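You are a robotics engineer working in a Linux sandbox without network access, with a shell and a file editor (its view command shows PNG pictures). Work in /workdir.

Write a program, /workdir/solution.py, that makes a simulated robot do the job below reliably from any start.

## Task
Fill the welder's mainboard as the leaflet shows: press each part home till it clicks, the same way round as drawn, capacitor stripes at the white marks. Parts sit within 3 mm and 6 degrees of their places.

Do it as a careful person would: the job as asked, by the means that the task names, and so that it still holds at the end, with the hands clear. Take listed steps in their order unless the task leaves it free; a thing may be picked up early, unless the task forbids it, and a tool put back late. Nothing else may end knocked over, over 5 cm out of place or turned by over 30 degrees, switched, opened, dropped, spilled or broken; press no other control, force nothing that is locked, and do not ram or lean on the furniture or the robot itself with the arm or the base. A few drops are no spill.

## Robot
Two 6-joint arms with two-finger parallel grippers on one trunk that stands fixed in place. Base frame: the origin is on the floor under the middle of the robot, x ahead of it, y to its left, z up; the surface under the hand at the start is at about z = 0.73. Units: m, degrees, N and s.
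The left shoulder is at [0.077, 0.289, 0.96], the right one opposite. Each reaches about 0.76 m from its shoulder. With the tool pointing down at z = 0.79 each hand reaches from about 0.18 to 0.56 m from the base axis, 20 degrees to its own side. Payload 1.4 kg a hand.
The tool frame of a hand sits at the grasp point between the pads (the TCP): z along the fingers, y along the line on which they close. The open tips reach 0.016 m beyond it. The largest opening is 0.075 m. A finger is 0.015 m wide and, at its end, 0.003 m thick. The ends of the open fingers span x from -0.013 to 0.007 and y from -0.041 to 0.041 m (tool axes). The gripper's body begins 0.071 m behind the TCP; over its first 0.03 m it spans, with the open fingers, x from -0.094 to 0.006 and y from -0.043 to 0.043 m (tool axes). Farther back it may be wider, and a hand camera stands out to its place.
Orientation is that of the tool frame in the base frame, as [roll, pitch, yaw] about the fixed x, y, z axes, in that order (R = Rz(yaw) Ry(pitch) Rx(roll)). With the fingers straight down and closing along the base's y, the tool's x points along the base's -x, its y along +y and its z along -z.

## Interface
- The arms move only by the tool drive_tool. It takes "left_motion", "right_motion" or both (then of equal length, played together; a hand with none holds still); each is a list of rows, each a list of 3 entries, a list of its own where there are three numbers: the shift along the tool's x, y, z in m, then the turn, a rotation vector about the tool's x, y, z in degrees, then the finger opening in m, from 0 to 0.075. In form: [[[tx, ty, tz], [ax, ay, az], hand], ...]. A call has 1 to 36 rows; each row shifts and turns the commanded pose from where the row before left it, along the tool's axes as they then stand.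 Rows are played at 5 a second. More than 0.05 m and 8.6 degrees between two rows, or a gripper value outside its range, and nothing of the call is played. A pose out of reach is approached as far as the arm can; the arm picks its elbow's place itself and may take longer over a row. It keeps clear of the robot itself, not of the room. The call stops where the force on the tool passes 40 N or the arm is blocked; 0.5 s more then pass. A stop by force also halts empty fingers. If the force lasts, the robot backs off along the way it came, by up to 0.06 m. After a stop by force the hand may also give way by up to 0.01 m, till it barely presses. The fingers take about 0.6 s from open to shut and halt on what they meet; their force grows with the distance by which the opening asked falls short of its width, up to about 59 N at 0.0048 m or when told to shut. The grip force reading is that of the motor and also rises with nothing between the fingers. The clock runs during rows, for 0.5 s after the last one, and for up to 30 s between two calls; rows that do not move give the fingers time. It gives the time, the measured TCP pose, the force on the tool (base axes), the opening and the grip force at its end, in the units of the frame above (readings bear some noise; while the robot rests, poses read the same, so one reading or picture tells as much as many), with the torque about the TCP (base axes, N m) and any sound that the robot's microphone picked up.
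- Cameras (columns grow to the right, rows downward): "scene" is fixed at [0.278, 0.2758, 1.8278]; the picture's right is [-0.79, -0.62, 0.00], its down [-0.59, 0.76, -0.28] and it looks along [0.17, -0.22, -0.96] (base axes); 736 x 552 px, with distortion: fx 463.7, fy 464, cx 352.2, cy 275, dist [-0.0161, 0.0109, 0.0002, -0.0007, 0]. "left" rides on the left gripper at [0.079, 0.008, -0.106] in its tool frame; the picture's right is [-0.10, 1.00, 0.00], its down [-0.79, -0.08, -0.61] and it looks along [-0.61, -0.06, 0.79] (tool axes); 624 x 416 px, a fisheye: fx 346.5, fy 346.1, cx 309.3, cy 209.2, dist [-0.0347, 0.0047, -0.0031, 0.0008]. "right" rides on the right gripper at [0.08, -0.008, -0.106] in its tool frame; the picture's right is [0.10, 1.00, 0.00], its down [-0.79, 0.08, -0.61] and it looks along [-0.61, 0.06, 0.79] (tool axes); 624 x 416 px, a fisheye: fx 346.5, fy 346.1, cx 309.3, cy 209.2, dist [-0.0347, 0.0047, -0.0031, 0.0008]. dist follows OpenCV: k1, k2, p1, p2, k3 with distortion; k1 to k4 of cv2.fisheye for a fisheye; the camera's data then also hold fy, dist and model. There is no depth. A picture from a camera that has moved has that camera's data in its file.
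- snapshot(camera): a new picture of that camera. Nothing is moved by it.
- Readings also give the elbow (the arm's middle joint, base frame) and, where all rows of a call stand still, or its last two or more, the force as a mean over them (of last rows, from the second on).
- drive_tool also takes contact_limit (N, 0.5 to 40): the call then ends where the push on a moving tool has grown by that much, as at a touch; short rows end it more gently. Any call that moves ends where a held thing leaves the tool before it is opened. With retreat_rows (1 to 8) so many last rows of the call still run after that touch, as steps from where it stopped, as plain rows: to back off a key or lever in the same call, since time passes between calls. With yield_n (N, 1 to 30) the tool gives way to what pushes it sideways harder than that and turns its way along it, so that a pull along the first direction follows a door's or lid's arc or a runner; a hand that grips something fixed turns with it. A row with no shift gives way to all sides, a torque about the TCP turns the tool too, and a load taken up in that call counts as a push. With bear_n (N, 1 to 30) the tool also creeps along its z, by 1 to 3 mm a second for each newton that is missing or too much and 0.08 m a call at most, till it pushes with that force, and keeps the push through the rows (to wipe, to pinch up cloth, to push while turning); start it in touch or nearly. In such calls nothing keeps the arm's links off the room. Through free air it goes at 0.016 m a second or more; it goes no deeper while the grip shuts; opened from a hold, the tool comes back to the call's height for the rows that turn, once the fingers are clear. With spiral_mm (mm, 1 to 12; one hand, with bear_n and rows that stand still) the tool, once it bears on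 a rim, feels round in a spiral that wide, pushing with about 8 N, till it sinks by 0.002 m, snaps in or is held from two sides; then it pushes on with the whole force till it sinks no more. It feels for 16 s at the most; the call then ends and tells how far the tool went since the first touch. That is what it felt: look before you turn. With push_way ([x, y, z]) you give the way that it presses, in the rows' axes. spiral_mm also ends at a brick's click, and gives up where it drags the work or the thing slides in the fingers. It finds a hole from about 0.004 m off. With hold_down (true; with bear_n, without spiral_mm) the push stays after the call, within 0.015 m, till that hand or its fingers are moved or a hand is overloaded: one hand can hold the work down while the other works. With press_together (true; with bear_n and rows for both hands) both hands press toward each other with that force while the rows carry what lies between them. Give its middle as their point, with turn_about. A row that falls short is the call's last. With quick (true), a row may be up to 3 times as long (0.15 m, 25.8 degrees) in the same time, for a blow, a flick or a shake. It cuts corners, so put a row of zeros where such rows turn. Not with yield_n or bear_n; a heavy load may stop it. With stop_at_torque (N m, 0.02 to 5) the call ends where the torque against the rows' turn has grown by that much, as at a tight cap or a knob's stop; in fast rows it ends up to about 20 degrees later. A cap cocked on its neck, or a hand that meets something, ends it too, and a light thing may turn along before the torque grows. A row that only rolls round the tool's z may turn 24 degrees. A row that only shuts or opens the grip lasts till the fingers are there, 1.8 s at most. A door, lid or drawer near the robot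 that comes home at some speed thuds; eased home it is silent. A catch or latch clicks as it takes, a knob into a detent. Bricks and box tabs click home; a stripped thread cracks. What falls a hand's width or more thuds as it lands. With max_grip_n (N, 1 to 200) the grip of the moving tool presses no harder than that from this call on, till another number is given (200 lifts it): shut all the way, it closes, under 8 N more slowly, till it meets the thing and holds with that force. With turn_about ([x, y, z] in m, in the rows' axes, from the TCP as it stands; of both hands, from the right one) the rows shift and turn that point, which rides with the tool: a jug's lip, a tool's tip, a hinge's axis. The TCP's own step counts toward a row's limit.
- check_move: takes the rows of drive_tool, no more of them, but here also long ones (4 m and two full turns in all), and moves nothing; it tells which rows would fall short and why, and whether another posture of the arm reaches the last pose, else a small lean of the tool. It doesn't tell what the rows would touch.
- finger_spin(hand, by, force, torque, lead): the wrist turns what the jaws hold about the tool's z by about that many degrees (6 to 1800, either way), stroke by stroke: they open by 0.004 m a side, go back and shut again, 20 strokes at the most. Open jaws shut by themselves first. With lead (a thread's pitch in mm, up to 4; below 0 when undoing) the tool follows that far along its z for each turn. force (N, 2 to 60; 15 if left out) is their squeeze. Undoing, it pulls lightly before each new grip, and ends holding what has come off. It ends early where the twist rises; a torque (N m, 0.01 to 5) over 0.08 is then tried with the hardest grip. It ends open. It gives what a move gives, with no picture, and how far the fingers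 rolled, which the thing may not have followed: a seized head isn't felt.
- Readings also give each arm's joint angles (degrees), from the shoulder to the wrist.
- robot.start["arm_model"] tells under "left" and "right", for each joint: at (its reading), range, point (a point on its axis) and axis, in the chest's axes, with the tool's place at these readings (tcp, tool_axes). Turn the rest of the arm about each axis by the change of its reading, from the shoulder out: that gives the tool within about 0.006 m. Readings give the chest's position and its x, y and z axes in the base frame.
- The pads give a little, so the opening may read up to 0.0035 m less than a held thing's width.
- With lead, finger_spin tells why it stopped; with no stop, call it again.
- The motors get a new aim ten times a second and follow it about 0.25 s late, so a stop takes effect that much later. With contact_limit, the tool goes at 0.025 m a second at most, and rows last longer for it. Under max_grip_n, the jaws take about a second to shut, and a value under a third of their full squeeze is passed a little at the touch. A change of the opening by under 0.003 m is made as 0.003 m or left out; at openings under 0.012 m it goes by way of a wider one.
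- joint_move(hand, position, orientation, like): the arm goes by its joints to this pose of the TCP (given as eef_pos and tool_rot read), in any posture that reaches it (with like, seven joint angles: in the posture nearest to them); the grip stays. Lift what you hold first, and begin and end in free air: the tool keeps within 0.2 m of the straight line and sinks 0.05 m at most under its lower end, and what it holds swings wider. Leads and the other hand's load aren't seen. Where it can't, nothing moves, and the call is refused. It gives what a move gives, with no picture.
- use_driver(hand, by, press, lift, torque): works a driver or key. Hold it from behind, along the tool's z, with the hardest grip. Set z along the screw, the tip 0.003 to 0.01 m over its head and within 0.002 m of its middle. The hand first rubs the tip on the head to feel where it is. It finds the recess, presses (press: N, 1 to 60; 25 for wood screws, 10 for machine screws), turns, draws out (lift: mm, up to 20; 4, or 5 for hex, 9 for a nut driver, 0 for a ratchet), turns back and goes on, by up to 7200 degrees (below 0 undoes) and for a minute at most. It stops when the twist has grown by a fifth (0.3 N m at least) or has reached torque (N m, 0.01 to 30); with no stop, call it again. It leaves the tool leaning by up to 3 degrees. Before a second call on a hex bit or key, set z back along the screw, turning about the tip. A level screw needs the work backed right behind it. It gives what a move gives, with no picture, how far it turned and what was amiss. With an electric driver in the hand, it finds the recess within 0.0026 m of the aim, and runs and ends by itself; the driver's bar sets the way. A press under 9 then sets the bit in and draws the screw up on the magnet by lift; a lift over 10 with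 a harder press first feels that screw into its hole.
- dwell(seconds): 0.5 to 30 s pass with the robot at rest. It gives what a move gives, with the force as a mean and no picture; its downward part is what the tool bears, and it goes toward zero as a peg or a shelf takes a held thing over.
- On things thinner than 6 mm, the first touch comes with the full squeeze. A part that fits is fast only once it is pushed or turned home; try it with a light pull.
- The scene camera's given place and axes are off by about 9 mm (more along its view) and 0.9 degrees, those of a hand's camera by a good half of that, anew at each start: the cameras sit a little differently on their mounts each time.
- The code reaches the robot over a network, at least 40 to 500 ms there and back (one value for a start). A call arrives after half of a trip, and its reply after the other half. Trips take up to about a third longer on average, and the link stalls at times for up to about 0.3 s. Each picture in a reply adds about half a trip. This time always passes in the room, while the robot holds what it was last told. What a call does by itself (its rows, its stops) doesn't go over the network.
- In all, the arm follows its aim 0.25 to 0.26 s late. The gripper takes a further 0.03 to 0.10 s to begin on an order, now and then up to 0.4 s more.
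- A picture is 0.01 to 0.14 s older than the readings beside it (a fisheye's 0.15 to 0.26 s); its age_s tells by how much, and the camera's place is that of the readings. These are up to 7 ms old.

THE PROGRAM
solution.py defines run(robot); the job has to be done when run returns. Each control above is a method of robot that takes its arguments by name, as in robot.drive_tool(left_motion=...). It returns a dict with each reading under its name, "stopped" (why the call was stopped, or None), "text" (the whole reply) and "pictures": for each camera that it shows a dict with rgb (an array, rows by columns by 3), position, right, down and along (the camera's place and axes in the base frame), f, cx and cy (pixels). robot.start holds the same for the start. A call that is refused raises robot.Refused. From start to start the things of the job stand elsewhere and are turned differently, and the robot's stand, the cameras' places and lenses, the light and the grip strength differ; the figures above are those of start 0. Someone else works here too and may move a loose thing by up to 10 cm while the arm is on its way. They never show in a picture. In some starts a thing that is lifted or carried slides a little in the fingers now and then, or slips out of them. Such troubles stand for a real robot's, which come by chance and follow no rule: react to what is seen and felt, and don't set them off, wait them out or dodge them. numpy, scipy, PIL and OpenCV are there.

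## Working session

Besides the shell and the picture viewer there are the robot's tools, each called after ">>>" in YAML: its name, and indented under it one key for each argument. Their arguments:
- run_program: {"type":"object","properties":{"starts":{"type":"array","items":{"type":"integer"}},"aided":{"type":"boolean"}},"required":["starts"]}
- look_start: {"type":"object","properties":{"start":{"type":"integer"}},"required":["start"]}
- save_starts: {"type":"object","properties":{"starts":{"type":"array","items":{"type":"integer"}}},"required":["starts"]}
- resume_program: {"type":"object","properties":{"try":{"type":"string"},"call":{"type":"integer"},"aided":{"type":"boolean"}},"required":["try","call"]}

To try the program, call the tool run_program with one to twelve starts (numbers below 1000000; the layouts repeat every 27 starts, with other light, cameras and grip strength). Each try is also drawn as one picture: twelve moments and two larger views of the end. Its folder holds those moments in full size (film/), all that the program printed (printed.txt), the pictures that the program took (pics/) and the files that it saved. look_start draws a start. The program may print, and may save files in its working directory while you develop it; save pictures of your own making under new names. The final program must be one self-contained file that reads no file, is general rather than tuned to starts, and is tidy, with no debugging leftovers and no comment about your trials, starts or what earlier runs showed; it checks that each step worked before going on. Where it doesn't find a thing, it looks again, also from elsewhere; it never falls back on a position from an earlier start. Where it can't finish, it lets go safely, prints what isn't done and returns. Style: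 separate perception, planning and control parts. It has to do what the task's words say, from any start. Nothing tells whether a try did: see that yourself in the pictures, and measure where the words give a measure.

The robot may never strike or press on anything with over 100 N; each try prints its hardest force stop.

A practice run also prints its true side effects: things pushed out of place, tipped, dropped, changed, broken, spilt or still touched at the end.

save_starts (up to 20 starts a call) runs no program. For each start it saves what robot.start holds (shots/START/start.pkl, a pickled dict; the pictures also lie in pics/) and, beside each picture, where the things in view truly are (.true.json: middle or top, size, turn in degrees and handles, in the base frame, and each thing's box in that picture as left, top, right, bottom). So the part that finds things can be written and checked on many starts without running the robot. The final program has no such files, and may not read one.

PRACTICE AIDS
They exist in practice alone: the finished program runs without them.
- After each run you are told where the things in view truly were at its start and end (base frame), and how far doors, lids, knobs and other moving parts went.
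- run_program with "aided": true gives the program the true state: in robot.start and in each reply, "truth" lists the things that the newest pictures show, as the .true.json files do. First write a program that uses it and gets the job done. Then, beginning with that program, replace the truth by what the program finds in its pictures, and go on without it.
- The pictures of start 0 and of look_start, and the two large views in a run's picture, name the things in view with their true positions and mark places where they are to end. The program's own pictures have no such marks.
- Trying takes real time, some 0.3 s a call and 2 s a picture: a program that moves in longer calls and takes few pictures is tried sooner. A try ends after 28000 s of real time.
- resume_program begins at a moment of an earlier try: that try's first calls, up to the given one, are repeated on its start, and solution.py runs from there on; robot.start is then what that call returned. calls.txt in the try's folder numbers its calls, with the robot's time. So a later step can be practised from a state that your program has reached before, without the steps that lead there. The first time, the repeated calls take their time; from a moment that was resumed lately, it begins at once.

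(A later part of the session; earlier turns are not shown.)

```bash
cd /workdir/dev/src; cat a_geometry.py b0_solids.py b1_shapes.py
```

```text
"""Fill the welder's mainboard in the order of its leaflet.

Geometry    rigid transforms
Shapes      the board, its parts and the hand, built from convex solids
Perception  those shapes rendered and fitted to the hand cameras' pictures
Arm model   kinematics, and their calibration against what the cameras see
Planning    grasps that can be reached and touch nothing else
Control     joint moves that make up for friction, and pushes of a set force
Job         survey, then pick, align, press and check each part

Lengths are in m and angles in radians, except in the shape tables (mm).
"""
import itertools
import re

import cv2
import numpy as np
from scipy.spatial import ConvexHull
from scipy.spatial.transform import Rotation

MM = 0.001
DEG = np.pi / 180
UP = np.array([0.0, 0.0, 1.0])


# ---------------------------------------------------------------- Geometry

def turn(vector):
    """Rotation matrix of a rotation vector."""
    return cv2.Rodrigues(np.asarray(vector, float))[0]


def turn_vector(matrix):
    return Rotation.from_matrix(matrix).as_rotvec()


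def pose(position=(0, 0, 0), rotation=None):
    result = np.eye(4)
    result[:3, 3] = position
    if rotation is not None:
        result[:3, :3] = rotation
    return result


def inverse(frame):
    return pose(-frame[:3, :3].T @ frame[:3, 3], frame[:3, :3].T)


def apply(frame, points):
    return np.asarray(points) @ frame[:3, :3].T + frame[:3, 3]


def step_pose(step):
    """Pose of a six-vector: shift, then rotation vector."""
    return pose(step[:3], turn(step[3:]))


def step_between(a, b):
    """Six-vector that leads from pose a to pose b, in the axes of a."""
    relative = inverse(a) @ b
    return np.r_[relative[:3, 3], turn_vector(relative[:3, :3])]


def blend(a, b, share):
    return a @ step_pose(share * step_between(a, b))


def shifted(frame, shift):
    return pose(frame[:3, 3] + shift, frame[:3, :3])


def upright(position, yaw):
    return pose(position, turn(UP * yaw))


def yaw_of(frame):
    return np.arctan2(frame[1, 0] - frame[0, 1], frame[0, 0] + frame[1, 1])


def lean_of(frame):
    return np.arccos(np.clip(frame[2, 2], -1, 1))


def tool_pose(position, yaw=0.0, tilt=0.0):
    """Fingers down, then tilted away from the robot and turned by yaw."""
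    return pose(position, turn(UP * yaw) @ turn([0, np.pi - tilt, 0]))


def spread(shift, angle):
    """Information matrix of independent errors in mm and degrees."""
    sigma = np.r_[np.broadcast_to(shift, 3) * MM, np.broadcast_to(angle, 3) * DEG]
    return np.diag(sigma ** -2.0)


def adjoint(frame):
    """Matrix that takes a step in the frame's axes to the same step in its parent's."""
    result = np.zeros((6, 6))
    result[:3, :3] = result[3:, 3:] = frame[:3, :3]
    result[:3, 3:] = np.cross(frame[:3, 3], frame[:3, :3].T).T
    return result


def carried(information, frame):
    """Information on steps in the parent's axes, as information on steps in the frame's."""
    return adjoint(frame).T @ information @ adjoint(frame)


# ------------------------------------------------------------------ Shapes

class Shape:
    """Convex solids, each given as (corner points in mm, colour[, smooth axis]).

    The faces of a solid that look the same way form a patch of one colour;
    a round solid is one patch all round its smooth axis.
    """

    def __init__(self, solids):
        self.planes, self.patches, self.hulls, colours, facings, axes = [], [], [], [], [], []
        for corners, colour, *smooth in solids:
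            corners = np.asarray(corners, float) * MM
            hull = ConvexHull(corners)
            planes = hull.equations[np.unique(hull.equations.round(5), axis=0, return_index=True)[1]]
            axis = np.argmax(np.abs(planes[:, :3]) * [1, 1.01, 1.02], axis=1)
            side = 2 * axis + (planes[np.arange(len(planes)), axis] < 0)
            if smooth:
                side[axis != smooth[0]] = 6
            sides, patch = np.unique(side, return_inverse=True)
            self.planes.append(planes)
            self.patches.append(patch + len(colours))
            self.hulls.append(corners[hull.simplices])
            colours += [FIN_SHADE if colour == BRASS and s != 4 else colour for s in sides]
            facings += [planes[side == s, :3].mean(axis=0) for s in sides]
            axes += [np.eye(3)[smooth[0]] if s == 6 else np.zeros(3) for s in sides]
        self.colours = np.array(colours, np.float32)
        self.facings, self.axes = np.array(facings), np.array(axes)
        outlines = [edge_points(triangles, 40 * MM) for triangles in self.hulls]
        self.outline = np.vstack(outlines)
        self.starts = np.cumsum([0] + [len(points) for points in outlines[:-1]])

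    def normals(self, eye):
        """The way each patch faces; a round one faces the eye."""
        across = eye - self.axes * (self.axes @ eye)[:, None]
        across /= np.linalg.norm(across, axis=1, keepdims=True) + 1e-9
        return np.where(self.axes.any(axis=1, keepdims=True), across, self.facings)

    def skin(self, spacing):
        return np.vstack([edge_points(triangles, spacing) for triangles in self.hulls])


def edge_points(triangles, spacing):
    """Points along the edges of triangles, no farther apart than the spacing."""
    a, b = triangles.reshape(-1, 3), np.roll(triangles, 1, axis=1).reshape(-1, 3)
    counts = np.ceil(np.linalg.norm(b - a, axis=1) / spacing).astype(int)
    edge = np.repeat(np.arange(len(a)), counts + 1)
    share = np.concatenate([np.linspace(0, 1, count + 1) for count in counts])
    return np.unique((a[edge] + (b - a)[edge] * share[:, None]).round(6), axis=0)


def block(x, y, length, width, low, high, colour, bevel=0.0):
    half = np.array([length, width, high - low]) / 2
    signs = np.array(list(itertools.product((-1, 1), repeat=3)))
    insets = bevel * (1 - np.eye(3)) if bevel else np.zeros((1, 3))
    corners = np.vstack([signs * (half - inset) for inset in insets])
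    return corners + [x, y, (low + high) / 2], colour


def circle(radius, count=20):
    angles = np.arange(count) * 2 * np.pi / count
    return radius * np.c_[np.cos(angles), np.sin(angles)]


def post(x, y, levels, colour, count=20):
    """Upright round solid through (height, diameter) levels."""
    rings = [np.c_[circle(size / 2, count) + [x, y], np.full(count, z)] for z, size in levels]
    return np.vstack(rings), colour, 2


def rod(start, end, z, diameter, colour):
    """Round solid lying along x."""
    ring = circle(diameter / 2, 16) + [0, z]
    return np.vstack([np.c_[np.full(16, x), ring] for x in (start, end)]), colour, 0


def walls(x, y, length, width, thick, low, high, colour):
    """Four walls round an opening of this length and width."""
    return ([block(x + s * (length + thick) / 2, y, thick, width, low, high, colour) for s in (-1, 1)]
            + [block(x, y + s * (width + thick) / 2, length + 2 * thick, thick, low, high, colour)
               for s in (-1, 1)])


def collar(x, y, bore, thick, high, colour, count=16):
    inner, outer = circle(bore / 2, count), circle(bore / 2 + thick, count)
    pieces = [np.vstack([inner[[k - 1, k]], outer[[k - 1, k]]]) + [x, y] for k in range(count)]
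    return [(np.vstack([np.c_[piece, np.full(4, z)] for z in (0, high)]), colour, 2) for piece in pieces]


def row(count, pitch):
    return (np.arange(count) - (count - 1) / 2) * pitch


MAT, PCB, NAVY = (125, 160, 195), (45, 135, 70), (55, 75, 120)
BLACK, DARK, GREY, CHIP = (48, 48, 47), (42, 44, 46), (64, 65, 66), (45, 50, 56)
WHITE, METAL, SILVER, NICKEL = (230, 236, 240), (195, 195, 195), (195, 201, 204), (150, 158, 162)
GOLD, BRASS, FIN_SHADE, COPPER = (170, 135, 60), (168, 147, 85), (82, 76, 42), (170, 85, 35)
TEAL, ORANGE, YELLOW, RED = (68, 175, 168), (230, 138, 72), (203, 175, 48), (172, 62, 52)
BLUE, GREEN = (60, 82, 133), (75, 125, 82)
AMBER, HAZE = (205, 198, 155), (185, 179, 141)


def foot(length, width, pins, pitch, high=5.0):
    """The plug under a part; its bright pins mirror the mat."""
    return ([block(0, 0, length, width, 0, high, DARK)]
            + [block(x, 0, 3, width + 0.3, 0.4, 0.7 * high, MAT) for x in row(pins, pitch)])


def fuse():
    return [rod(-10.2, 10.2, 5, 9.5, WHITE)] + [rod(s * 10.2, s * 19, 5, 9.7, NICKEL)[:2] for s in (-1, 1)]


def cover():
    return walls(0, 0, 50.4, 48.6, 2.8, 0, 22, AMBER) + [block(0, 0, 50.4, 48.6, 20, 22, HAZE)]


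def bridge():
    return foot(28, 21.5, 3, 9.1) + [
        block(0, 0, 34, 27.9, 5, 19.2, DARK, 2.2), block(0, 0, 28.4, 22.5, 18, 19.4, SILVER),
        post(0, 0, [(18.4, 8.4), (20.3, 6.4)], NICKEL, 10)]


def relay():
    return foot(24, 17.8, 3, 7.6) + [block(0, 0, 30, 24.3, 4.9, 32.8, WHITE, 1)]


def terminal(poles, colour):
    length = 10 * poles + 3
    solids = foot(length - 5, 13, poles, 11.5 if poles == 2 else 8.1, 3.9)
    solids.append(block(0, 0, length, 18.8, 3.9, 23.2, colour, 1.5))
    for x in row(poles, 10):
        solids += [post(x, 3, [(22, 7), (23.4, 5.5)], SILVER, 10), block(x, -9.4, 6.7, 0.4, 8.2, 15.8, CHIP)]
    return solids


def snubber():
    return foot(34, 13, 4, 7.25, 4.7) + [block(0, 0, 40, 18.2, 4.7, 33.6, YELLOW, 1.7)]


def heat_sink():
    solids = walls(0, 0, 17, 5.8, 2.9, 0, 36, BRASS)
    for side in (-1, 1):
        solids += [block(x, side * 8.02, 1.55, 4.45, 0, 36, BRASS) for x in row(4, 7)]
        solids += [block(side * 13.75, y, 4.7, 1.55, 0, 36, BRASS) for y in row(3, 5)]
    return solids


def gate_card():
    return foot(48, 11, 6, 6.15, 5.5) + [
        block(0, 0, 51.3, 12.7, 5.5, 9.8, DARK), block(0, 3, 54, 1.6, 9.8, 43.3, RED),
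        block(-12.5, -0.4, 18, 6.8, 11.9, 28.7, YELLOW, 1),
        block(13, 1.05, 18, 3.9, 12.5, 21.1, CHIP), block(13, 1.05, 18, 3.9, 24.2, 32.8, CHIP)]


def choke():
    def section(angle, thick, wide, offset=0.0):
        across = circle(1, 16)[1::2]
        radius = 11.7 + thick * across[:, 0]
        return np.c_[radius * np.sin(angle) + offset * np.cos(angle), wide * across[:, 1],
                     27.05 - radius * np.cos(angle) + offset * np.sin(angle)]

    core = [(np.vstack([section((k + end) * np.pi / 6, 6.55, 6.4) for end in (0, 1)]), GREEN, 1) for k in range(12)]
    turns = [(np.vstack([section(angle, 6.6, 7.05, side) for side in (-1, 1)]), COPPER, 1)
             for angle in np.linspace(0.53, 2 * np.pi - 0.53, 25)]
    return foot(30, 16, 3, 9.8, 5.4) + [block(0, 0, 36.4, 21.6, 5.4, 7.4, DARK)] + core + turns


def transformer():
    return foot(38, 30, 4, 8.1, 4.7) + [
        block(0, 0, 44, 34.5, 4.7, 7.9, DARK), block(0, 0, 43.6, 15.2, 7.9, 41.9, GREY),
        block(0, 0, 27.4, 34.8, 11.8, 38.1, YELLOW, 3.9)]


def capacitor():
    profile = ((17.75, 0.8), (17.75, 49.7), (17.2, 50.15), (14, 50.15), (14, 0.8))
    stripe = [(r * np.sin(a), -r * np.cos(a), z) for a in row(4, 0.265) for r, z in profile]
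    return [post(0, 0, [(0, 34.5), (0.3, 35), (49.7, 35), (50, 34.4)], BLUE, 28),
            post(0, 0, [(49, 28), (50.1, 28)], SILVER, 24), (stripe, WHITE, 2)]


def socket(length, width, pins, pitch, colour=BLACK):
    """Socket for a foot of this size."""
    thick = 2.2 if colour == BLACK else 2.65
    length, width = length + 5.85 - 2 * thick, width + 5.95 - 2 * thick
    return (walls(0, 0, length, width, thick, 0, 5.1, colour) + [block(0, 0, length, width, 0, 0.3, (85, 85, 88))]
            + [block(x, 0, 2.95, 0.63 * width, 0, 0.5, GOLD) for x in row(pins, pitch)])


def ring():
    marks = [block(0, -25.1, 12.1, 7.8, 0, 0.1, WHITE), block(0, -20.3, 11.4, 1.7, 1.8, 8.1, WHITE)]
    return collar(0, 0, 36.2, 2.55, 6.8, BLACK) + marks


def transistor():
    return [block(0, 0, 15.7, 4.8, 0, 20.7, BLACK)]


def fuse_plate():
    return [block(0, 0, 49.8, 47.7, 0, 3, BLACK)]


def fuse_clips():
    return [solid for x in (-14, 14) for solid in (
        block(x, 0, 6.9, 11.1, 3, 5.9, COPPER), *(block(x, y, 6.9, 2.15, 3, 11.7, COPPER) for y in (-6.6, 6.6)))]


def cradle():
    """The rails and end stands that hold the board."""
    solids = []
    for s in (-1, 1):
        solids += [block(0, s * 103.3, 369.5, 4.4, -6, 1.7, METAL), block(0, s * 97.7, 369.5, 6.8, -6, -2.5, METAL),
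                   block(s * 180, 0, 29.6, 227, -32, -25.5, NAVY), block(s * 164.2, 0, 12, 204.4, -25.5, -6, NAVY)]
    return solids


def finger(side, barred):
    """One finger with its pad at y = 0; one of the two carries a cross bar."""
    def level(z, near, far, inner, outer, edge):
        return [(near, side * inner, z), (near, side * outer, z), (far, side * edge, z), (far, side * (edge + 3), z)]

    levels = [level(16, 6.5, -6.2, 0, 2.7, 0), level(-11.3, 7.2, -28.6, 0.3, 6.8, 0.5),
              level(-25, 7.5, -41.3, 1.5, 12, 1.55), level(-53, 8.2, -67.4, 2.5, 22.7, 3.2),
              [(x, side * y, -62.1) for x in (8, -90) for y in (3.9, 23.1)]]
    solids = [(lower + upper, GREY, 2) for lower, upper in zip(levels, levels[1:])]
    if barred:
        solids += [block(-41, side * 13.5, 98, 19.2, -69.8, -62.1, GREY),
                   block(0.55, side * -15.35, 13.4, 38.5, -75, -63.4, GREY)]
    return solids


class Gripper:
    """The shapes of one hand, in its tool frame."""

    def __init__(self, hand):
        barred = 1 if hand == "left" else -1
        self.fingers = {side: Shape(finger(side, side == barred)) for side in (-1, 1)}
        self.palm = Shape([block(-38.5, 0, 89, 74.8, -95, -75.9, GREY)])

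    def pieces(self, opening):
        fingers = [(shape, pose((0, side * opening / 2, 0))) for side, shape in self.fingers.items()]
        return fingers + [(self.palm, np.eye(4))]


class Kind:
    """A kind of part: x runs along it, z up from its foot, and its front faces -y.

    size: its outer measures. plug: those of the section that mates with the board.
    lean: degrees by which it is tipped along and across to enter.
    pinch: y and z of the point to hold it by. tips: how far above its foot the fingers end.
    rim, home: its foot's height over the board as it enters, and when seated.
    hollow: it goes over its socket, not into it.
    """

    def __init__(self, name, solids, size, plug, lean, pinch, tips, rim=5, home=0, hollow=False):
        self.name, self.shape, self.lean, self.hollow = name, Shape(solids), lean, hollow
        self.size, self.plug, self.pinch = np.array(size) * MM, np.array(plug) * MM, np.r_[0, pinch] * MM
        self.tips, self.rim, self.home = tips * MM, rim * MM, home * MM
        self.middle = UP * self.size[2] / 2


FUSE = Kind("fuse", fuse(), (38, 10, 10), (0, 0), (0, 0), (0, 5), -0.5, rim=9, home=5.9)
COVER = Kind("fuse cover", cover(), (56, 54, 24), (51, 49), (3.5, 3.5), (0, 14), 5, rim=3, hollow=True)
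BRIDGE = Kind("diode bridge", bridge(), (34, 28, 19), (28, 22), (4.5, 7), (0, 14), 8)
RELAY = Kind("relay", relay(), (30, 24, 34), (24, 18), (5, 8), (0, 21), 12)
TERMINAL_4 = Kind("four-way terminal", terminal(4, TEAL), (43, 19, 23), (38, 13), (3.5, 9), (0, 15), 8.5, rim=4.5)
TERMINAL_2 = Kind("two-way terminal", terminal(2, ORANGE), (23, 19, 23), (18, 13), (6, 9), (0, 15), 8.5, rim=4.5)
SNUBBER = Kind("snubber", snubber(), (40, 19, 34), (34, 13), (3.5, 10), (0, 20), 11)
HEAT_SINK = Kind("heat sink", heat_sink(), (32, 20, 36), (17, 6), (6, 13), (0, 20), 9, rim=21, hollow=True)
CARD = Kind("gate card", gate_card(), (54, 13, 44), (48, 11), (3, 10), (2.7, 23), 12)
CHOKE = Kind("choke", choke(), (37, 22, 46), (30, 16), (4, 9), (0, 27), 15)
TRANSFORMER = Kind("transformer", transformer(), (44, 36, 43), (38, 30), (3.5, 5.5), (0, 25), 13)
CAPACITOR = Kind("capacitor", capacitor(), (35, 35, 50), (0, 35), (0, 6), (0, 32), 20, rim=7)


class Place:
    """Where a part belongs: mm to the right of the board's middle, and away from the robot."""

    def __init__(self, label, kind, right, away, solids):
        self.label, self.kind, self.shape = label, kind, Shape(solids)
        self.frame = pose((right * MM, away * MM, 0))
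        self.seat = shifted(self.frame, UP * kind.home)


LEAFLET = [
    Place("F1", FUSE, -130, -46.5, fuse_clips()),
    Place("F2", FUSE, -130, -73.5, fuse_clips()),
    Place("F1 F2", COVER, -130, -60, fuse_plate()),
    Place("D1", BRIDGE, -40, 4, socket(28, 22, 3, 8.9)),
    Place("K2", RELAY, -92, 4, socket(24, 18, 3, 7.65)),
    Place("K1", RELAY, -140, 4, socket(24, 18, 3, 7.65)),
    Place("X1", TERMINAL_4, 68, -72, socket(38, 13, 4, 8.1, TEAL)),
    Place("X2", TERMINAL_2, 134, -72, socket(18, 13, 2, 11.4, ORANGE)),
    Place("C5", SNUBBER, -56, -62, socket(34, 13, 4, 7.25)),
    Place("C6", SNUBBER, 2, -62, socket(34, 13, 4, 7.25)),
    Place("Q1", HEAT_SINK, 12, 4, transistor()),
    Place("Q2", HEAT_SINK, 60, 4, transistor()),
    Place("G1", CARD, 126, 17, socket(48.4, 11.2, 6, 6.15, WHITE)),
    Place("G2", CARD, 126, -23, socket(48.4, 11.2, 6, 6.15, WHITE)),
    Place("L1", CHOKE, 138, 66, socket(29.6, 15.8, 3, 9.6)),
    Place("T1", TRANSFORMER, 78, 66, socket(37.6, 29.7, 4, 8.1)),
    Place("C4", CAPACITOR, 18, 66, ring()),
    Place("C3", CAPACITOR, -34, 66, ring()),
    Place("C2", CAPACITOR, -86, 66, ring()),
    Place("C1", CAPACITOR, -138, 66, ring()),
]
BARE_BOARD = Shape([block(0, 0, 339.9, 200.2, -1.6, 0, PCB)])
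CRADLE = Shape(cradle())
BOARD_HEIGHT = 30.5 * MM
KINDS = list(dict.fromkeys(place.kind for place in LEAFLET))
```

```bash
cd /workdir/dev/src; cat c0_render.py c1_view.py
```

```text
# -------------------------------------------------------------- Perception

class Lens:
    """A fisheye lens: points to pixels, and the ray of every pixel."""

    def __init__(self, data):
        self.focal = np.array([data["f"], data["fy"]])
        self.centre = np.array([data["cx"], data["cy"]])
        self.dist = np.array(data["dist"], float)
        self.size = np.array(data["rgb"].shape[1::-1])
        self.rays = {fine: self.grid(fine) for fine in (1, 2)}

    def bend(self, angle):
        return angle * np.polyval(np.r_[self.dist[::-1], 1], angle ** 2)

    def grid(self, fine):
        columns, rows = (((np.arange(n * fine) + 0.5) / fine - 0.5) for n in self.size)
        pixels = np.stack(np.meshgrid(columns, rows), axis=-1)
        return np.ascontiguousarray(np.moveaxis(self.ray(pixels), -1, 0), np.float32)

    def ray(self, pixels):
        flat = (np.asarray(pixels) - self.centre) / self.focal
        radius = np.linalg.norm(flat, axis=-1, keepdims=True) + 1e-9
        angles = np.linspace(0, 1.4, 2000)
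        angle = np.interp(radius, self.bend(angles), angles)
        return np.concatenate([flat / radius * np.sin(angle), np.cos(angle)], axis=-1)

    def project(self, points):
        radius = np.hypot(points[..., 0], points[..., 1]) + 1e-9
        angle = np.minimum(np.arctan2(radius, points[..., 2]), 1.4)
        return self.centre + self.focal * points[..., :2] * (self.bend(angle) / radius)[..., None]

    def flow(self, frame, points):
        """Pixel motion of a body's points for a small step of its pose."""
        seen = apply(frame, points)
        pixels = self.project(seen)
        slope = np.stack([self.project(seen + 1e-5 * axis) - pixels for axis in frame[:3, :3].T], -1) / 1e-5
        return np.concatenate([slope, np.cross(points[:, None], slope)], axis=-1)

    def window(self, points, margin):
        """Left, top, right and bottom of the pixels that hold these points."""
        pixels = self.project(points)
        low = np.clip(np.floor(pixels.min(axis=0)) - margin, 0, self.size)
        high = np.clip(np.ceil(pixels.max(axis=0)) + margin, 0, self.size)
        return np.r_[low, high].astype(int)


class Body:
    """Shapes that move as one, with their pose in the camera's frame."""

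    def __init__(self, pieces, frame):
        self.pieces = pieces
        self.frame = frame

    def points(self):
        return np.vstack([apply(self.frame @ place, shape.outline) for shape, place in self.pieces])


class Rendering:
    """Which patch of which body each ray of a window meets first."""

    def __init__(self, lens, bodies, window, up, fine):
        self.window, self.fine = window, fine
        left, top, right, bottom = window * fine
        self.rays = lens.rays[fine][:, top:bottom, left:right]
        self.nearness = np.zeros(self.rays.shape[1:], np.float32)
        self.patch = np.zeros(self.rays.shape[1:], np.int32)
        self.backdrop = None
        paints, lights, owners = [np.float32([MAT])], [[1.0]], [-1]
        for index, body in enumerate(bodies):
            for shape, place in body.pieces:
                frame = body.frame @ place
                self.draw(lens, shape, frame, len(owners))
                paints.append(shape.colours)
                lights.append(shape.normals(inverse(frame)[:3, 3]) @ frame[:3, :3].T @ up)
                owners += [index] * len(shape.colours)
        self.paints = np.vstack(paints)
        shading = np.stack([np.interp(np.concatenate(lights), (-1, 0, 1), channel) for channel in SHADING], axis=1)
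        self.colours = np.float32(self.paints * shading)
        self.owners = np.array(owners)

    def draw(self, lens, shape, frame, first):
        pixels = (lens.project(apply(frame, shape.outline)) - self.window[:2]) * self.fine
        size = self.patch.shape[::-1]
        lows = np.clip(np.minimum.reduceat(pixels, shape.starts) - 2 * self.fine, 0, size).astype(int)
        highs = np.clip(np.maximum.reduceat(pixels, shape.starts) + 3 * self.fine, 0, size).astype(int)
        eye = inverse(frame)[:3, 3]
        for solid in np.flatnonzero((highs > lows).all(axis=1)):
            planes = shape.planes[solid]
            height = planes[:, :3] @ eye + planes[:, 3]
            front = height > 0
            if not front.any():
                continue
            area = np.s_[lows[solid, 1]:highs[solid, 1], lows[solid, 0]:highs[solid, 0]]
            rays = self.rays[(slice(None),) + area]
            slopes = (planes[:, :3] @ frame[:3, :3].T / -height[:, None]).astype(np.float32)
            flat = rays.reshape(3, -1)
            entries, exits = slopes[front] @ flat, slopes[~front] @ flat
            entry = entries.min(axis=0)
            hit = entry > np.maximum(exits.max(axis=0), self.nearness[area].ravel())
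            mask = hit.reshape(rays.shape[1:])
            self.nearness[area][mask] = entry[hit]
            self.patch[area][mask] = first + shape.patches[solid][front][entries[:, hit].argmin(axis=0)]

    def coarse(self, values):
        return values[::self.fine, ::self.fine]

    def mask(self, index):
        return self.owners[self.coarse(self.patch)] == index

    def paint(self, colours):
        image = np.take(colours, self.patch, axis=0)
        if self.backdrop is not None:
            image += self.backdrop * (self.patch == 0)[..., None]
        if self.fine > 1:
            image = cv2.resize(image, None, fx=1 / self.fine, fy=1 / self.fine, interpolation=cv2.INTER_AREA)
        return blurred(image, LENS_BLUR)

    def match_colours(self, image, slack):
        """Patch colours as this picture shows them, given so many pixels of misfit."""
        patch = self.patch
        inside = np.ones(patch.shape, np.uint8)
        inside[1:] &= patch[1:] == patch[:-1]
        inside[:, 1:] &= patch[:, 1:] == patch[:, :-1]
        depth = self.coarse(cv2.distanceTransform(inside, cv2.DIST_L2, 3)) / self.fine + 0.3
        weight = np.minimum(depth / (1.5 * slack), 1).ravel() ** 3
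        labels = self.coarse(patch).ravel()
        area = np.bincount(labels, weight, len(self.colours))[:, None]
        stiffness = 6 * slack ** 2
        colours = self.colours.copy()
        self.match_backdrop(image - colours[0], (weight * (labels == 0)).reshape(depth.shape), slack)
        for _ in range(2):
            error = (image - self.paint(colours)).reshape(-1, 3)
            total = np.stack([np.bincount(labels, weight * e, len(colours)) for e in error.T], axis=1)
            colours += (total + stiffness * (self.colours - colours)) / (area + stiffness)
        return colours

    def match_backdrop(self, tint, weight, slack):
        """What no body covers is continued from the picture round it."""
        stack = np.dstack([tint * weight[..., None], weight]).astype(np.float32)
        small = cv2.resize(stack, None, fx=0.25, fy=0.25, interpolation=cv2.INTER_AREA)
        small = blurred(small, 0.6 + 0.4 * slack) + 0.01 * blurred(small, 4 + slack)
        self.backdrop = cv2.resize(small[..., :3] / (small[..., 3:] + 1e-5), self.patch.shape[::-1])

    def nearest(self, reach):
        """Per pixel, the nearest body within reach and its distance."""
        key = np.floor(self.coarse(self.nearness) * 1000) * 64 + self.owners[self.coarse(self.patch)] + 1
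        key = cv2.dilate(key.astype(np.float32), np.ones((2 * reach + 1,) * 2, np.uint8))
        return key % 64 - 1, 1000 / np.maximum(key // 64, 1)


LENS_BLUR = 0.85
# Red, green and blue light on faces that look down, sideways and up.
SHADING = ((0.3, 0.54, 1.0), (0.34, 0.58, 1.0), (0.4, 0.63, 1.0))


def blurred(image, sigma):
    return cv2.GaussianBlur(image, (0, 0), sigma, borderType=cv2.BORDER_REPLICATE)


def contrast(image, scale):
    """The picture's structure at one scale, free of slow changes in the light."""
    return blurred(image, scale) - blurred(image, 3 * scale + 1)


def crop(image, window):
    return image[window[1]:window[3], window[0]:window[2]]


class Fit:
    """A body's pose as found in a picture, how certain it is and how well it matches."""

    def __init__(self, frame, information=None, likeness=0.0, support=0):
        self.frame = frame
        self.information = np.zeros((6, 6)) if information is None else information
        self.likeness = likeness
        self.support = support


class Picture:
    """A hand camera's picture, to which bodies are fitted."""

    def __init__(self, lens, rgb, up):
        self.lens, self.up = lens, up
        self.image = rgb.astype(np.float32)

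    def compare(self, bodies, index, scale, margin=0):
        """Rendering round one body, with the picture and the model at this scale."""
        window = self.lens.window(bodies[index].points(), int(4 * scale + 6 + margin))
        size = window[2:] - window[:2]
        if size.min() < 12:
            return None
        view = Rendering(self.lens, bodies, window, self.up, 2 if size.prod() < 40000 and scale < 2 else 1)
        image = crop(self.image, window)
        model = view.paint(view.match_colours(image, scale + margin))
        return view, contrast(image, scale), contrast(model, scale)

    def fit(self, bodies, index, prior, scales, expected=None):
        """Move one body till it matches the picture, from coarse scales to fine ones."""
        expected = bodies[index].frame if expected is None else expected
        for scale in scales:
            result = self.fit_once(bodies, index, expected, prior, scale)
            bodies[index].frame = result.frame
        return result

    def fit_once(self, bodies, index, expected, prior, scale):
        frame = bodies[index].frame
        compared = self.compare(bodies, index, scale)
        if compared is None:
            return Fit(frame)
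        view, seen, model = compared
        owner, distance = view.nearest(int(1.5 * scale + 1.5))
        slope = np.stack([cv2.Sobel(model, -1, *order, scale=1 / 8) for order in ((1, 0), (0, 1))], axis=-1)
        strength = np.einsum("yxcd,yxcd->yx", slope, slope)
        usable = np.zeros(owner.shape, bool)
        stride = max(1, int(scale / 1.4))
        usable[2:-2:stride, 2:-2:stride] = True
        rows, columns = np.nonzero(usable & (owner == index) & (strength > (3.0 / scale) ** 2))
        if len(rows) < 20:
            return Fit(frame)
        thinning = len(rows) // 9000 + 1
        rows, columns = rows[::thinning], columns[::thinning]
        rays = crop(np.moveaxis(self.lens.rays[1], 0, -1), view.window)[rows, columns]
        points = apply(inverse(frame), rays * distance[rows, columns, None])
        slope, strength, wanted = slope[rows, columns], strength[rows, columns], model[rows, columns]
        jacobian = slope @ self.lens.flow(frame, points)
        variance = 2.0 ** 2 + strength * (0.35 * scale) ** 2
        share = thinning * stride ** 2 / (25 * scale)
        for _ in range(8):
            pixels = (self.lens.project(apply(frame, points)) - view.window[:2]).astype(np.float32)
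            found = cv2.remap(seen, pixels[:, None], None, cv2.INTER_LINEAR, borderMode=cv2.BORDER_REPLICATE)[:, 0]
            error = found - wanted
            weight = share / (variance + 0.25 * (error ** 2).sum(axis=1))
            weighted = (jacobian * weight[:, None, None]).reshape(-1, 6)
            information = weighted.T @ jacobian.reshape(-1, 6)
            gradient = weighted.T @ error.ravel() + prior @ step_between(expected, frame)
            frame = frame @ step_pose(-np.linalg.solve(information + prior, gradient))
        even = 1 / variance[:, None]
        likeness = (even * found * wanted).sum() / np.sqrt((even * found ** 2).sum() * (even * wanted ** 2).sum() + 1e-9)
        return Fit(frame, information, likeness, len(rows) * thinning * stride ** 2)

    def slide(self, bodies, index, reach, scale):
        """Shift one body across the view, by up to reach pixels, to its best match."""
        compared = self.compare(bodies, index, scale, reach)
        if compared is None:
            return
        view, seen, model = compared
        owner, distance = view.nearest(int(1.5 * scale + 1.5))
        mine = owner == index
        if mine.sum() < 30:
            return
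        seen, model = (image / np.sqrt(np.linalg.norm(image, axis=2, keepdims=True) + 4) for image in (seen, model))
        padded = cv2.copyMakeBorder(seen, *[reach] * 4, cv2.BORDER_CONSTANT)
        score = cv2.matchTemplate(padded, model * mine[..., None], cv2.TM_CCORR)
        shift = np.array(cv2.minMaxLoc(score)[3]) - reach
        middle = np.argwhere(mine).mean(axis=0)[::-1] + view.window[:2]
        move = (self.lens.ray(middle + shift) - self.lens.ray(middle)) * np.median(distance[mine])
        bodies[index].frame = shifted(bodies[index].frame, move)


HERE = np.eye(4)
TABLE = 0.73
WORK_AREA = np.array([[0.24, -0.62], [0.72, 0.62]])
SIGHT = 0.42
UNLIKE = 9.0


class Item:
    """A loose part and where it was last seen."""

    def __init__(self, kind, frame):
        self.kind, self.frame = kind, frame
        self.merit = self.likeness = self.fill = 0.0

    def centre(self):
        return apply(self.frame, self.kind.middle)


class Scene:
    """What is known of the board and its parts."""

    def __init__(self):
        self.board = None
        self.filled = []
        self.loose = []

    def move_board(self, board):
        """Take a better estimate of the board's pose; the parts were placed by it."""
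        for item in self.loose:
            item.frame = board @ inverse(self.board) @ item.frame
        self.board = board

    def missing(self, kind):
        """How many parts of this kind are neither on the board nor known to lie somewhere."""
        wanted = sum(place.kind is kind and place not in self.filled for place in LEAFLET)
        return wanted - sum(item.kind is kind for item in self.loose)

    def table(self):
        return TABLE if self.board is None else self.board[2, 3] - BOARD_HEIGHT

    def on_table(self):
        return [item for item in self.loose if item.centre()[2] < self.table() + 0.6 * item.kind.size.max()]

    def board_pieces(self):
        return ([(BARE_BOARD, HERE)] + [(place.shape, place.frame) for place in LEAFLET]
                + [(place.kind.shape, place.seat) for place in self.filled])


def in_work_area(points):
    return ((points[..., :2] > WORK_AREA[0]) & (points[..., :2] < WORK_AREA[1])).all(axis=-1)


def disc(radius):
    return cv2.getStructuringElement(cv2.MORPH_ELLIPSE, (2 * radius + 1,) * 2)


def tones(image):
    return np.log(np.asarray(image, np.float32) + 30)


def mismatch(seen, expected, shade, tint):
    """How unlike two colours are, given their leeway in brightness and in hue."""
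    difference = tones(seen) - tones(expected)
    light = difference.mean(axis=-1)
    hue = ((difference - light[..., None]) ** 2).sum(axis=-1)
    return np.minimum((light / shade) ** 2 + hue / tint ** 2, UNLIKE)


def surface(image, region, colour):
    """A plain surface's colour across the picture, continued under what lies on it."""
    small = cv2.resize(image, None, fx=0.25, fy=0.25, interpolation=cv2.INTER_AREA)
    region = cv2.resize(np.float32(region), None, fx=0.25, fy=0.25, interpolation=cv2.INTER_AREA) > 0.99
    plain = np.float32(colour)
    for shade, tint, reach in ((0.3, 0.07, 10), (0.16, 0.05, 6), (0.13, 0.04, 4), (0.12, 0.035, 3)):
        weight = np.float32(region * (1 - mismatch(small, plain, shade, tint) / UNLIKE) ** 2 + 1e-6)
        stack = np.dstack([small * weight[..., None], weight])
        stack = blurred(stack, reach) + 0.01 * blurred(stack, 4 * reach)
        plain = stack[..., :3] / stack[..., 3:]
    return cv2.resize(plain, image.shape[1::-1])


class View(Picture):
    """A hand camera's picture with its place in the room."""

    def __init__(self, lens, rgb, tool, mount, hand_pieces):
        super().__init__(lens, rgb, UP)
        self.hand = Body(hand_pieces, mount)
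        self.whole = np.r_[0, 0, lens.size]
        self.hold(tool, mount)
        self.balance()

    def hold(self, tool, mount):
        """Set the tool's pose in the room, and before the camera."""
        self.camera, self.mount = tool @ inverse(mount), mount
        self.up, self.hand.frame = self.camera[2, :3], mount

    def balance(self):
        """Scale the colours so that the mat has its usual one."""
        image = self.image[::4, ::4]
        red, green, blue = np.moveaxis(image, -1, 0)
        mat = (blue > 1.15 * red) & (blue > green) & (green > 0.72 * blue) & (blue > 80) & (blue < 250)
        if mat.sum() > 200:
            self.image *= np.float32(MAT) / np.median(image[mat], axis=0)

    def body(self, pieces, frame):
        return Body(pieces, inverse(self.camera) @ frame)

    def part(self, item):
        return self.body([(item.kind.shape, HERE)], item.frame)

    def fixtures(self, scene):
        return [self.body(scene.board_pieces(), scene.board), self.body([(CRADLE, HERE)], scene.board), self.hand]

    def scenery(self, scene, without=None):
        return self.fixtures(scene) + [self.part(item) for item in scene.loose if item is not without]

    def ground(self, pixels, height):
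        """Where the rays through these pixels meet a level plane."""
        rays = self.lens.ray(pixels) @ self.camera[:3, :3].T
        return self.camera[:3, 3] + rays * (height - self.camera[2, 3]) / np.minimum(rays[..., 2:], -0.05)

    def pixel(self, point):
        return self.lens.project(apply(inverse(self.camera), point))

    def exposure(self, body, others):
        """The share of a body that is in the picture and not hidden."""
        pixels = self.lens.project(body.points())
        window = self.lens.window(body.points(), 1)
        if (window[2:] - window[:2]).min() < 4:
            return 0.0
        shown, alone = (Rendering(self.lens, bodies, window, self.up, 1).mask(0).sum()
                        for bodies in ([body] + others, [body]))
        return shown / max(alone, 1) * ((pixels > 0) & (pixels < self.lens.size)).all(axis=1).mean()

    def find_mount(self, expected, prior):
        """Where the tool truly sits before the camera, from the fingers' outline."""
        fits = []
        for depth in (-7 * MM, 0, 7 * MM):
            bodies = [Body(self.hand.pieces, shifted(self.mount, UP * depth))]
            self.slide(bodies, 0, 24, 3)
            fits.append(self.fit(bodies, 0, prior, (6, 4, 3, 3, 2, 2, 1.5, 1, 1), expected))
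        return max(fits, key=lambda fit: fit.likeness)

    def guess_board(self):
        """The board's rough pose, from the large green areas of the picture."""
        red, green, blue = np.moveaxis(blurred(self.image, 1.5), -1, 0)
        mask = np.uint8((green > 1.35 * red) & (green > 1.25 * blue) & (green > 50))
        _, labels, stats, middles = cv2.connectedComponentsWithStats(cv2.morphologyEx(mask, cv2.MORPH_OPEN, disc(2)))
        areas = np.r_[0, stats[1:, cv2.CC_STAT_AREA]] * in_work_area(self.ground(middles, TABLE + BOARD_HEIGHT))
        if areas.max() < 2000:
            return None
        points = self.ground(np.argwhere((areas > 0.08 * areas.max())[labels])[:, ::-1], TABLE + BOARD_HEIGHT)
        centre, _, angle = cv2.minAreaRect(np.float32(points[:, :2]))
        return upright((*centre, TABLE + BOARD_HEIGHT), ((angle + 45) % 90 - 135) * DEG)

    def fit_board(self, scene, rough=False, extra=()):
        """The board's pose before the camera."""
        bodies = self.scenery(scene) + list(extra)
        if rough:
            whole = [Body(bodies[0].pieces + bodies[1].pieces, bodies[0].frame), self.hand]
            self.slide(whole, 0, 60, 5)
            bodies[0].frame = self.fit(whole, 0, spread(20, 5), (8, 6, 4, 3)).frame
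        for scale in (3, 1.8, 1):
            bodies[1].frame = bodies[0].frame
            fit = self.fit(bodies, 0, spread(5, 1.5), (scale,))
        return fit

    def fit_item(self, item, others, prior, reach=0, scales=(4, 2.5, 1.5, 1)):
        """A part's pose in the room; the prior is in the room's axes."""
        bodies = [self.part(item)] + others
        if reach:
            self.slide(bodies, 0, reach, 2.5)
            self.keep_height(bodies[0], item)
        fit = self.fit(bodies, 0, carried(prior, pose(rotation=item.frame[:3, :3])), scales)
        fit.frame = self.camera @ fit.frame
        return fit

    def keep_height(self, body, item):
        """Move a body along its ray, back to the item's height."""
        seen = apply(body.frame, item.kind.middle)
        share = (item.centre()[2] - self.camera[2, 3]) / min(self.camera[2, :3] @ seen, -0.02)
        body.frame = shifted(body.frame, seen * (share - 1))


class Search:
    """Finds the loose parts in a view: what the bare scene doesn't explain is matched to them."""

    def __init__(self, view, scene):
        self.view, self.scene = view, scene
        self.bodies = view.fixtures(scene)
        drawn = Rendering(view.lens, self.bodies, view.whole, view.up, 1)
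        points = view.ground(np.dstack(np.meshgrid(*map(np.arange, view.lens.size))), scene.table())[..., :2]
        near = in_work_area(points) & (np.linalg.norm(points - view.camera[:2, 3], axis=-1) < SIGHT)
        on_mat, on_board = drawn.patch == 0, (drawn.paints == PCB).all(axis=1)[drawn.patch]
        self.novelty = mismatch(view.image, drawn.paint(drawn.match_colours(view.image, 1.5)), 0.3, 0.1)
        for region, colour, tint in ((on_mat, MAT, 0.035), (on_board, PCB, 0.07)):
            plain = surface(view.image, region & near, colour)
            shade = np.where(view.image.sum(axis=-1) < plain.sum(axis=-1), 0.17, 0.09)
            self.novelty[region] = mismatch(view.image, plain, shade, tint)[region]
        table = self.table_top(points, on_mat & near & (mismatch(view.image, MAT, 0.3, 0.06) < 4))
        self.on_mat, self.on_board = (cv2.erode(np.uint8(region & near), disc(2)) > 0
                                      for region in (on_mat & table, on_board))

    @staticmethod
    def table_top(points, mat):
        """Pixels that lie within the outline of the mat."""
        mat = cv2.erode(np.uint8(mat), disc(2)) > 0
        cells = np.clip((points - WORK_AREA[0]) / (2 * MM), 0, 999).astype(np.int32)
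        plan = np.zeros((1000, 1000), np.uint8)
        if mat.any():
            cv2.fillConvexPoly(plan, cv2.convexHull(cells[mat]), 1)
        return plan[cells[..., 1], cells[..., 0]] > 0

    def update(self):
        """Follow the known parts that are in view, and forget those that have gone."""
        view, scene, confirmed = self.view, self.scene, []
        for item in sorted(scene.loose, key=self.distance):
            others = view.scenery(scene, item)
            if self.distance(item) > SIGHT or view.exposure(view.part(item), others) < 0.75:
                continue
            found = self.refined(item, others, reach=14)
            if found.likeness > 0.5 and found.fill > 0.1 and not self.overlaps(found, item):
                item.frame, item.likeness = found.frame, found.likeness
                confirmed.append(item)
            else:
                scene.loose.remove(item)
        return confirmed

    def discover(self, poses, region):
        """Add to the scene the parts that lie in a region, each in one of its given poses."""
        view, found = self.view, []
        left = np.float32(region & (self.novelty > 0.6 * UNLIKE))
        for item in self.scene.loose:
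            left[self.covered(item)] = 0
        for _ in range(20):
            _, strength, _, seed = cv2.minMaxLoc(blurred(left, 3.5) * left)
            if strength < 0.55:
                break
            item = self.explain(np.array(seed), poses)
            cv2.circle(left, seed, 12, 0, -1)
            if item and self.believable(item):
                left[self.covered(item)] = 0
                if self.stands_out(item):
                    self.scene.loose.append(item)
                    found.append(item)
        return found

    def distance(self, item):
        return np.linalg.norm(item.centre() - self.view.camera[:3, 3])

    def covered(self, item, margin=4):
        drawn = Rendering(self.view.lens, [self.view.part(item)], self.view.whole, self.view.up, 1)
        return cv2.dilate(np.uint8(drawn.mask(0)), disc(margin)) > 0

    def stands_out(self, item):
        """Whether a part is in full view, and more than a piece of some larger thing."""
        view = self.view
        around = self.covered(item, 9) & ~self.covered(item)
        for other in self.scene.loose:
            around &= ~self.covered(other)
        return (around.any() and (self.novelty[around] > 0.6 * UNLIKE).mean() < 0.4
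                and view.exposure(view.part(item), view.scenery(self.scene)) > 0.75 and not self.overlaps(item))

    @staticmethod
    def believable(item):
        return item.likeness > 0.72 and item.fill > 0.25

    def overlaps(self, item, former=None):
        return any(np.linalg.norm(item.centre() - other.centre()) < 0.4 * (min(item.kind.size) + min(other.kind.size))
                   for other in self.scene.loose if other is not former)

    def explain(self, seed, poses):
        """The part that best accounts for the pixels round a seed."""
        guesses = [sorted((self.placed(kind, frame, seed) for frame in frames), key=lambda item: -item.merit)[:2]
                   for kind, frames in poses.items()]
        leading = sorted(guesses, key=lambda pair: -pair[0].merit)[:3]
        others = self.view.scenery(self.scene)
        fitted = [self.refined(item, others) for pair in leading for item in pair if item.merit > 0]
        return max(fitted, key=lambda item: item.merit, default=None)

    def placed(self, kind, frame, seed):
        """A part in this attitude, moved round the seed to where its colours match best."""
        view = self.view
        height = apply(frame, kind.middle)[2]
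        item = Item(kind, shifted(frame, view.ground(seed, height) - apply(frame, kind.middle)))
        body = view.part(item)
        reach = int(0.4 * np.ptp(view.lens.project(body.points()), axis=0).max()) + 2
        _, item.merit, _, best = cv2.minMaxLoc(self.gains([body], reach)[0])
        item.frame = shifted(item.frame, view.ground(seed + best - reach, height) - item.centre())
        return item

    def gains(self, bodies, reach):
        """By how many pixels the first body explains the picture better, at each shift; and its area."""
        view = self.view
        window = view.lens.window(bodies[0].points(), 1)
        total = np.zeros((2 * reach + 1,) * 2, np.float32)
        if (window[2:] - window[:2]).min() < 4:
            return total, 1
        drawn = Rendering(view.lens, bodies, window, view.up, 1)
        size, middle = tuple(window[2:] - window[:2] + 2 * reach), tuple((window[2:] + window[:2] - 1) / 2)
        image, novelty = (cv2.getRectSubPix(np.float32(layer), size, middle) for layer in (view.image, self.novelty))
        shown = drawn.mask(0)
        levels = np.round(drawn.colours[:, 0] / drawn.paints[:, 0] * 3)
        classes = np.unique(np.c_[drawn.paints, levels], axis=0, return_inverse=True)[1].ravel()[drawn.patch]
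        for index in np.unique(classes[shown]):
            mask = shown & (classes == index)
            colour = drawn.colours[drawn.patch[mask]].mean(axis=0)
            gain = novelty - mismatch(image, colour, 0.27, 0.075 + 0.3 * tones(colour).std()) - 1
            total += cv2.matchTemplate(np.float32(gain), np.float32(mask), cv2.TM_CCORR)
        return total / UNLIKE, max(shown.sum(), 1)

    def refined(self, item, others, reach=0):
        """The item fitted to the picture; its merit is the area that it explains, by how well."""
        fit = self.view.fit_item(item, others, spread((8, 8, 2.5), (1, 1, 20)), reach, (3, 2, 1.3, 1))
        item = Item(item.kind, fit.frame)
        gain, area = self.gains([self.view.part(item)] + others, 0)
        item.likeness, item.fill = fit.likeness, gain[0, 0] / area
        item.merit = gain[0, 0] * max(fit.likeness - 0.5, 0) ** 2
        return item


def standing_poses(kinds, table):
    """Upright poses in which the parts are laid out."""
    return {kind: [upright(UP * table, (yaw - 90) * DEG) for yaw in (-36, -12, 12, 36)] for kind in kinds}
```

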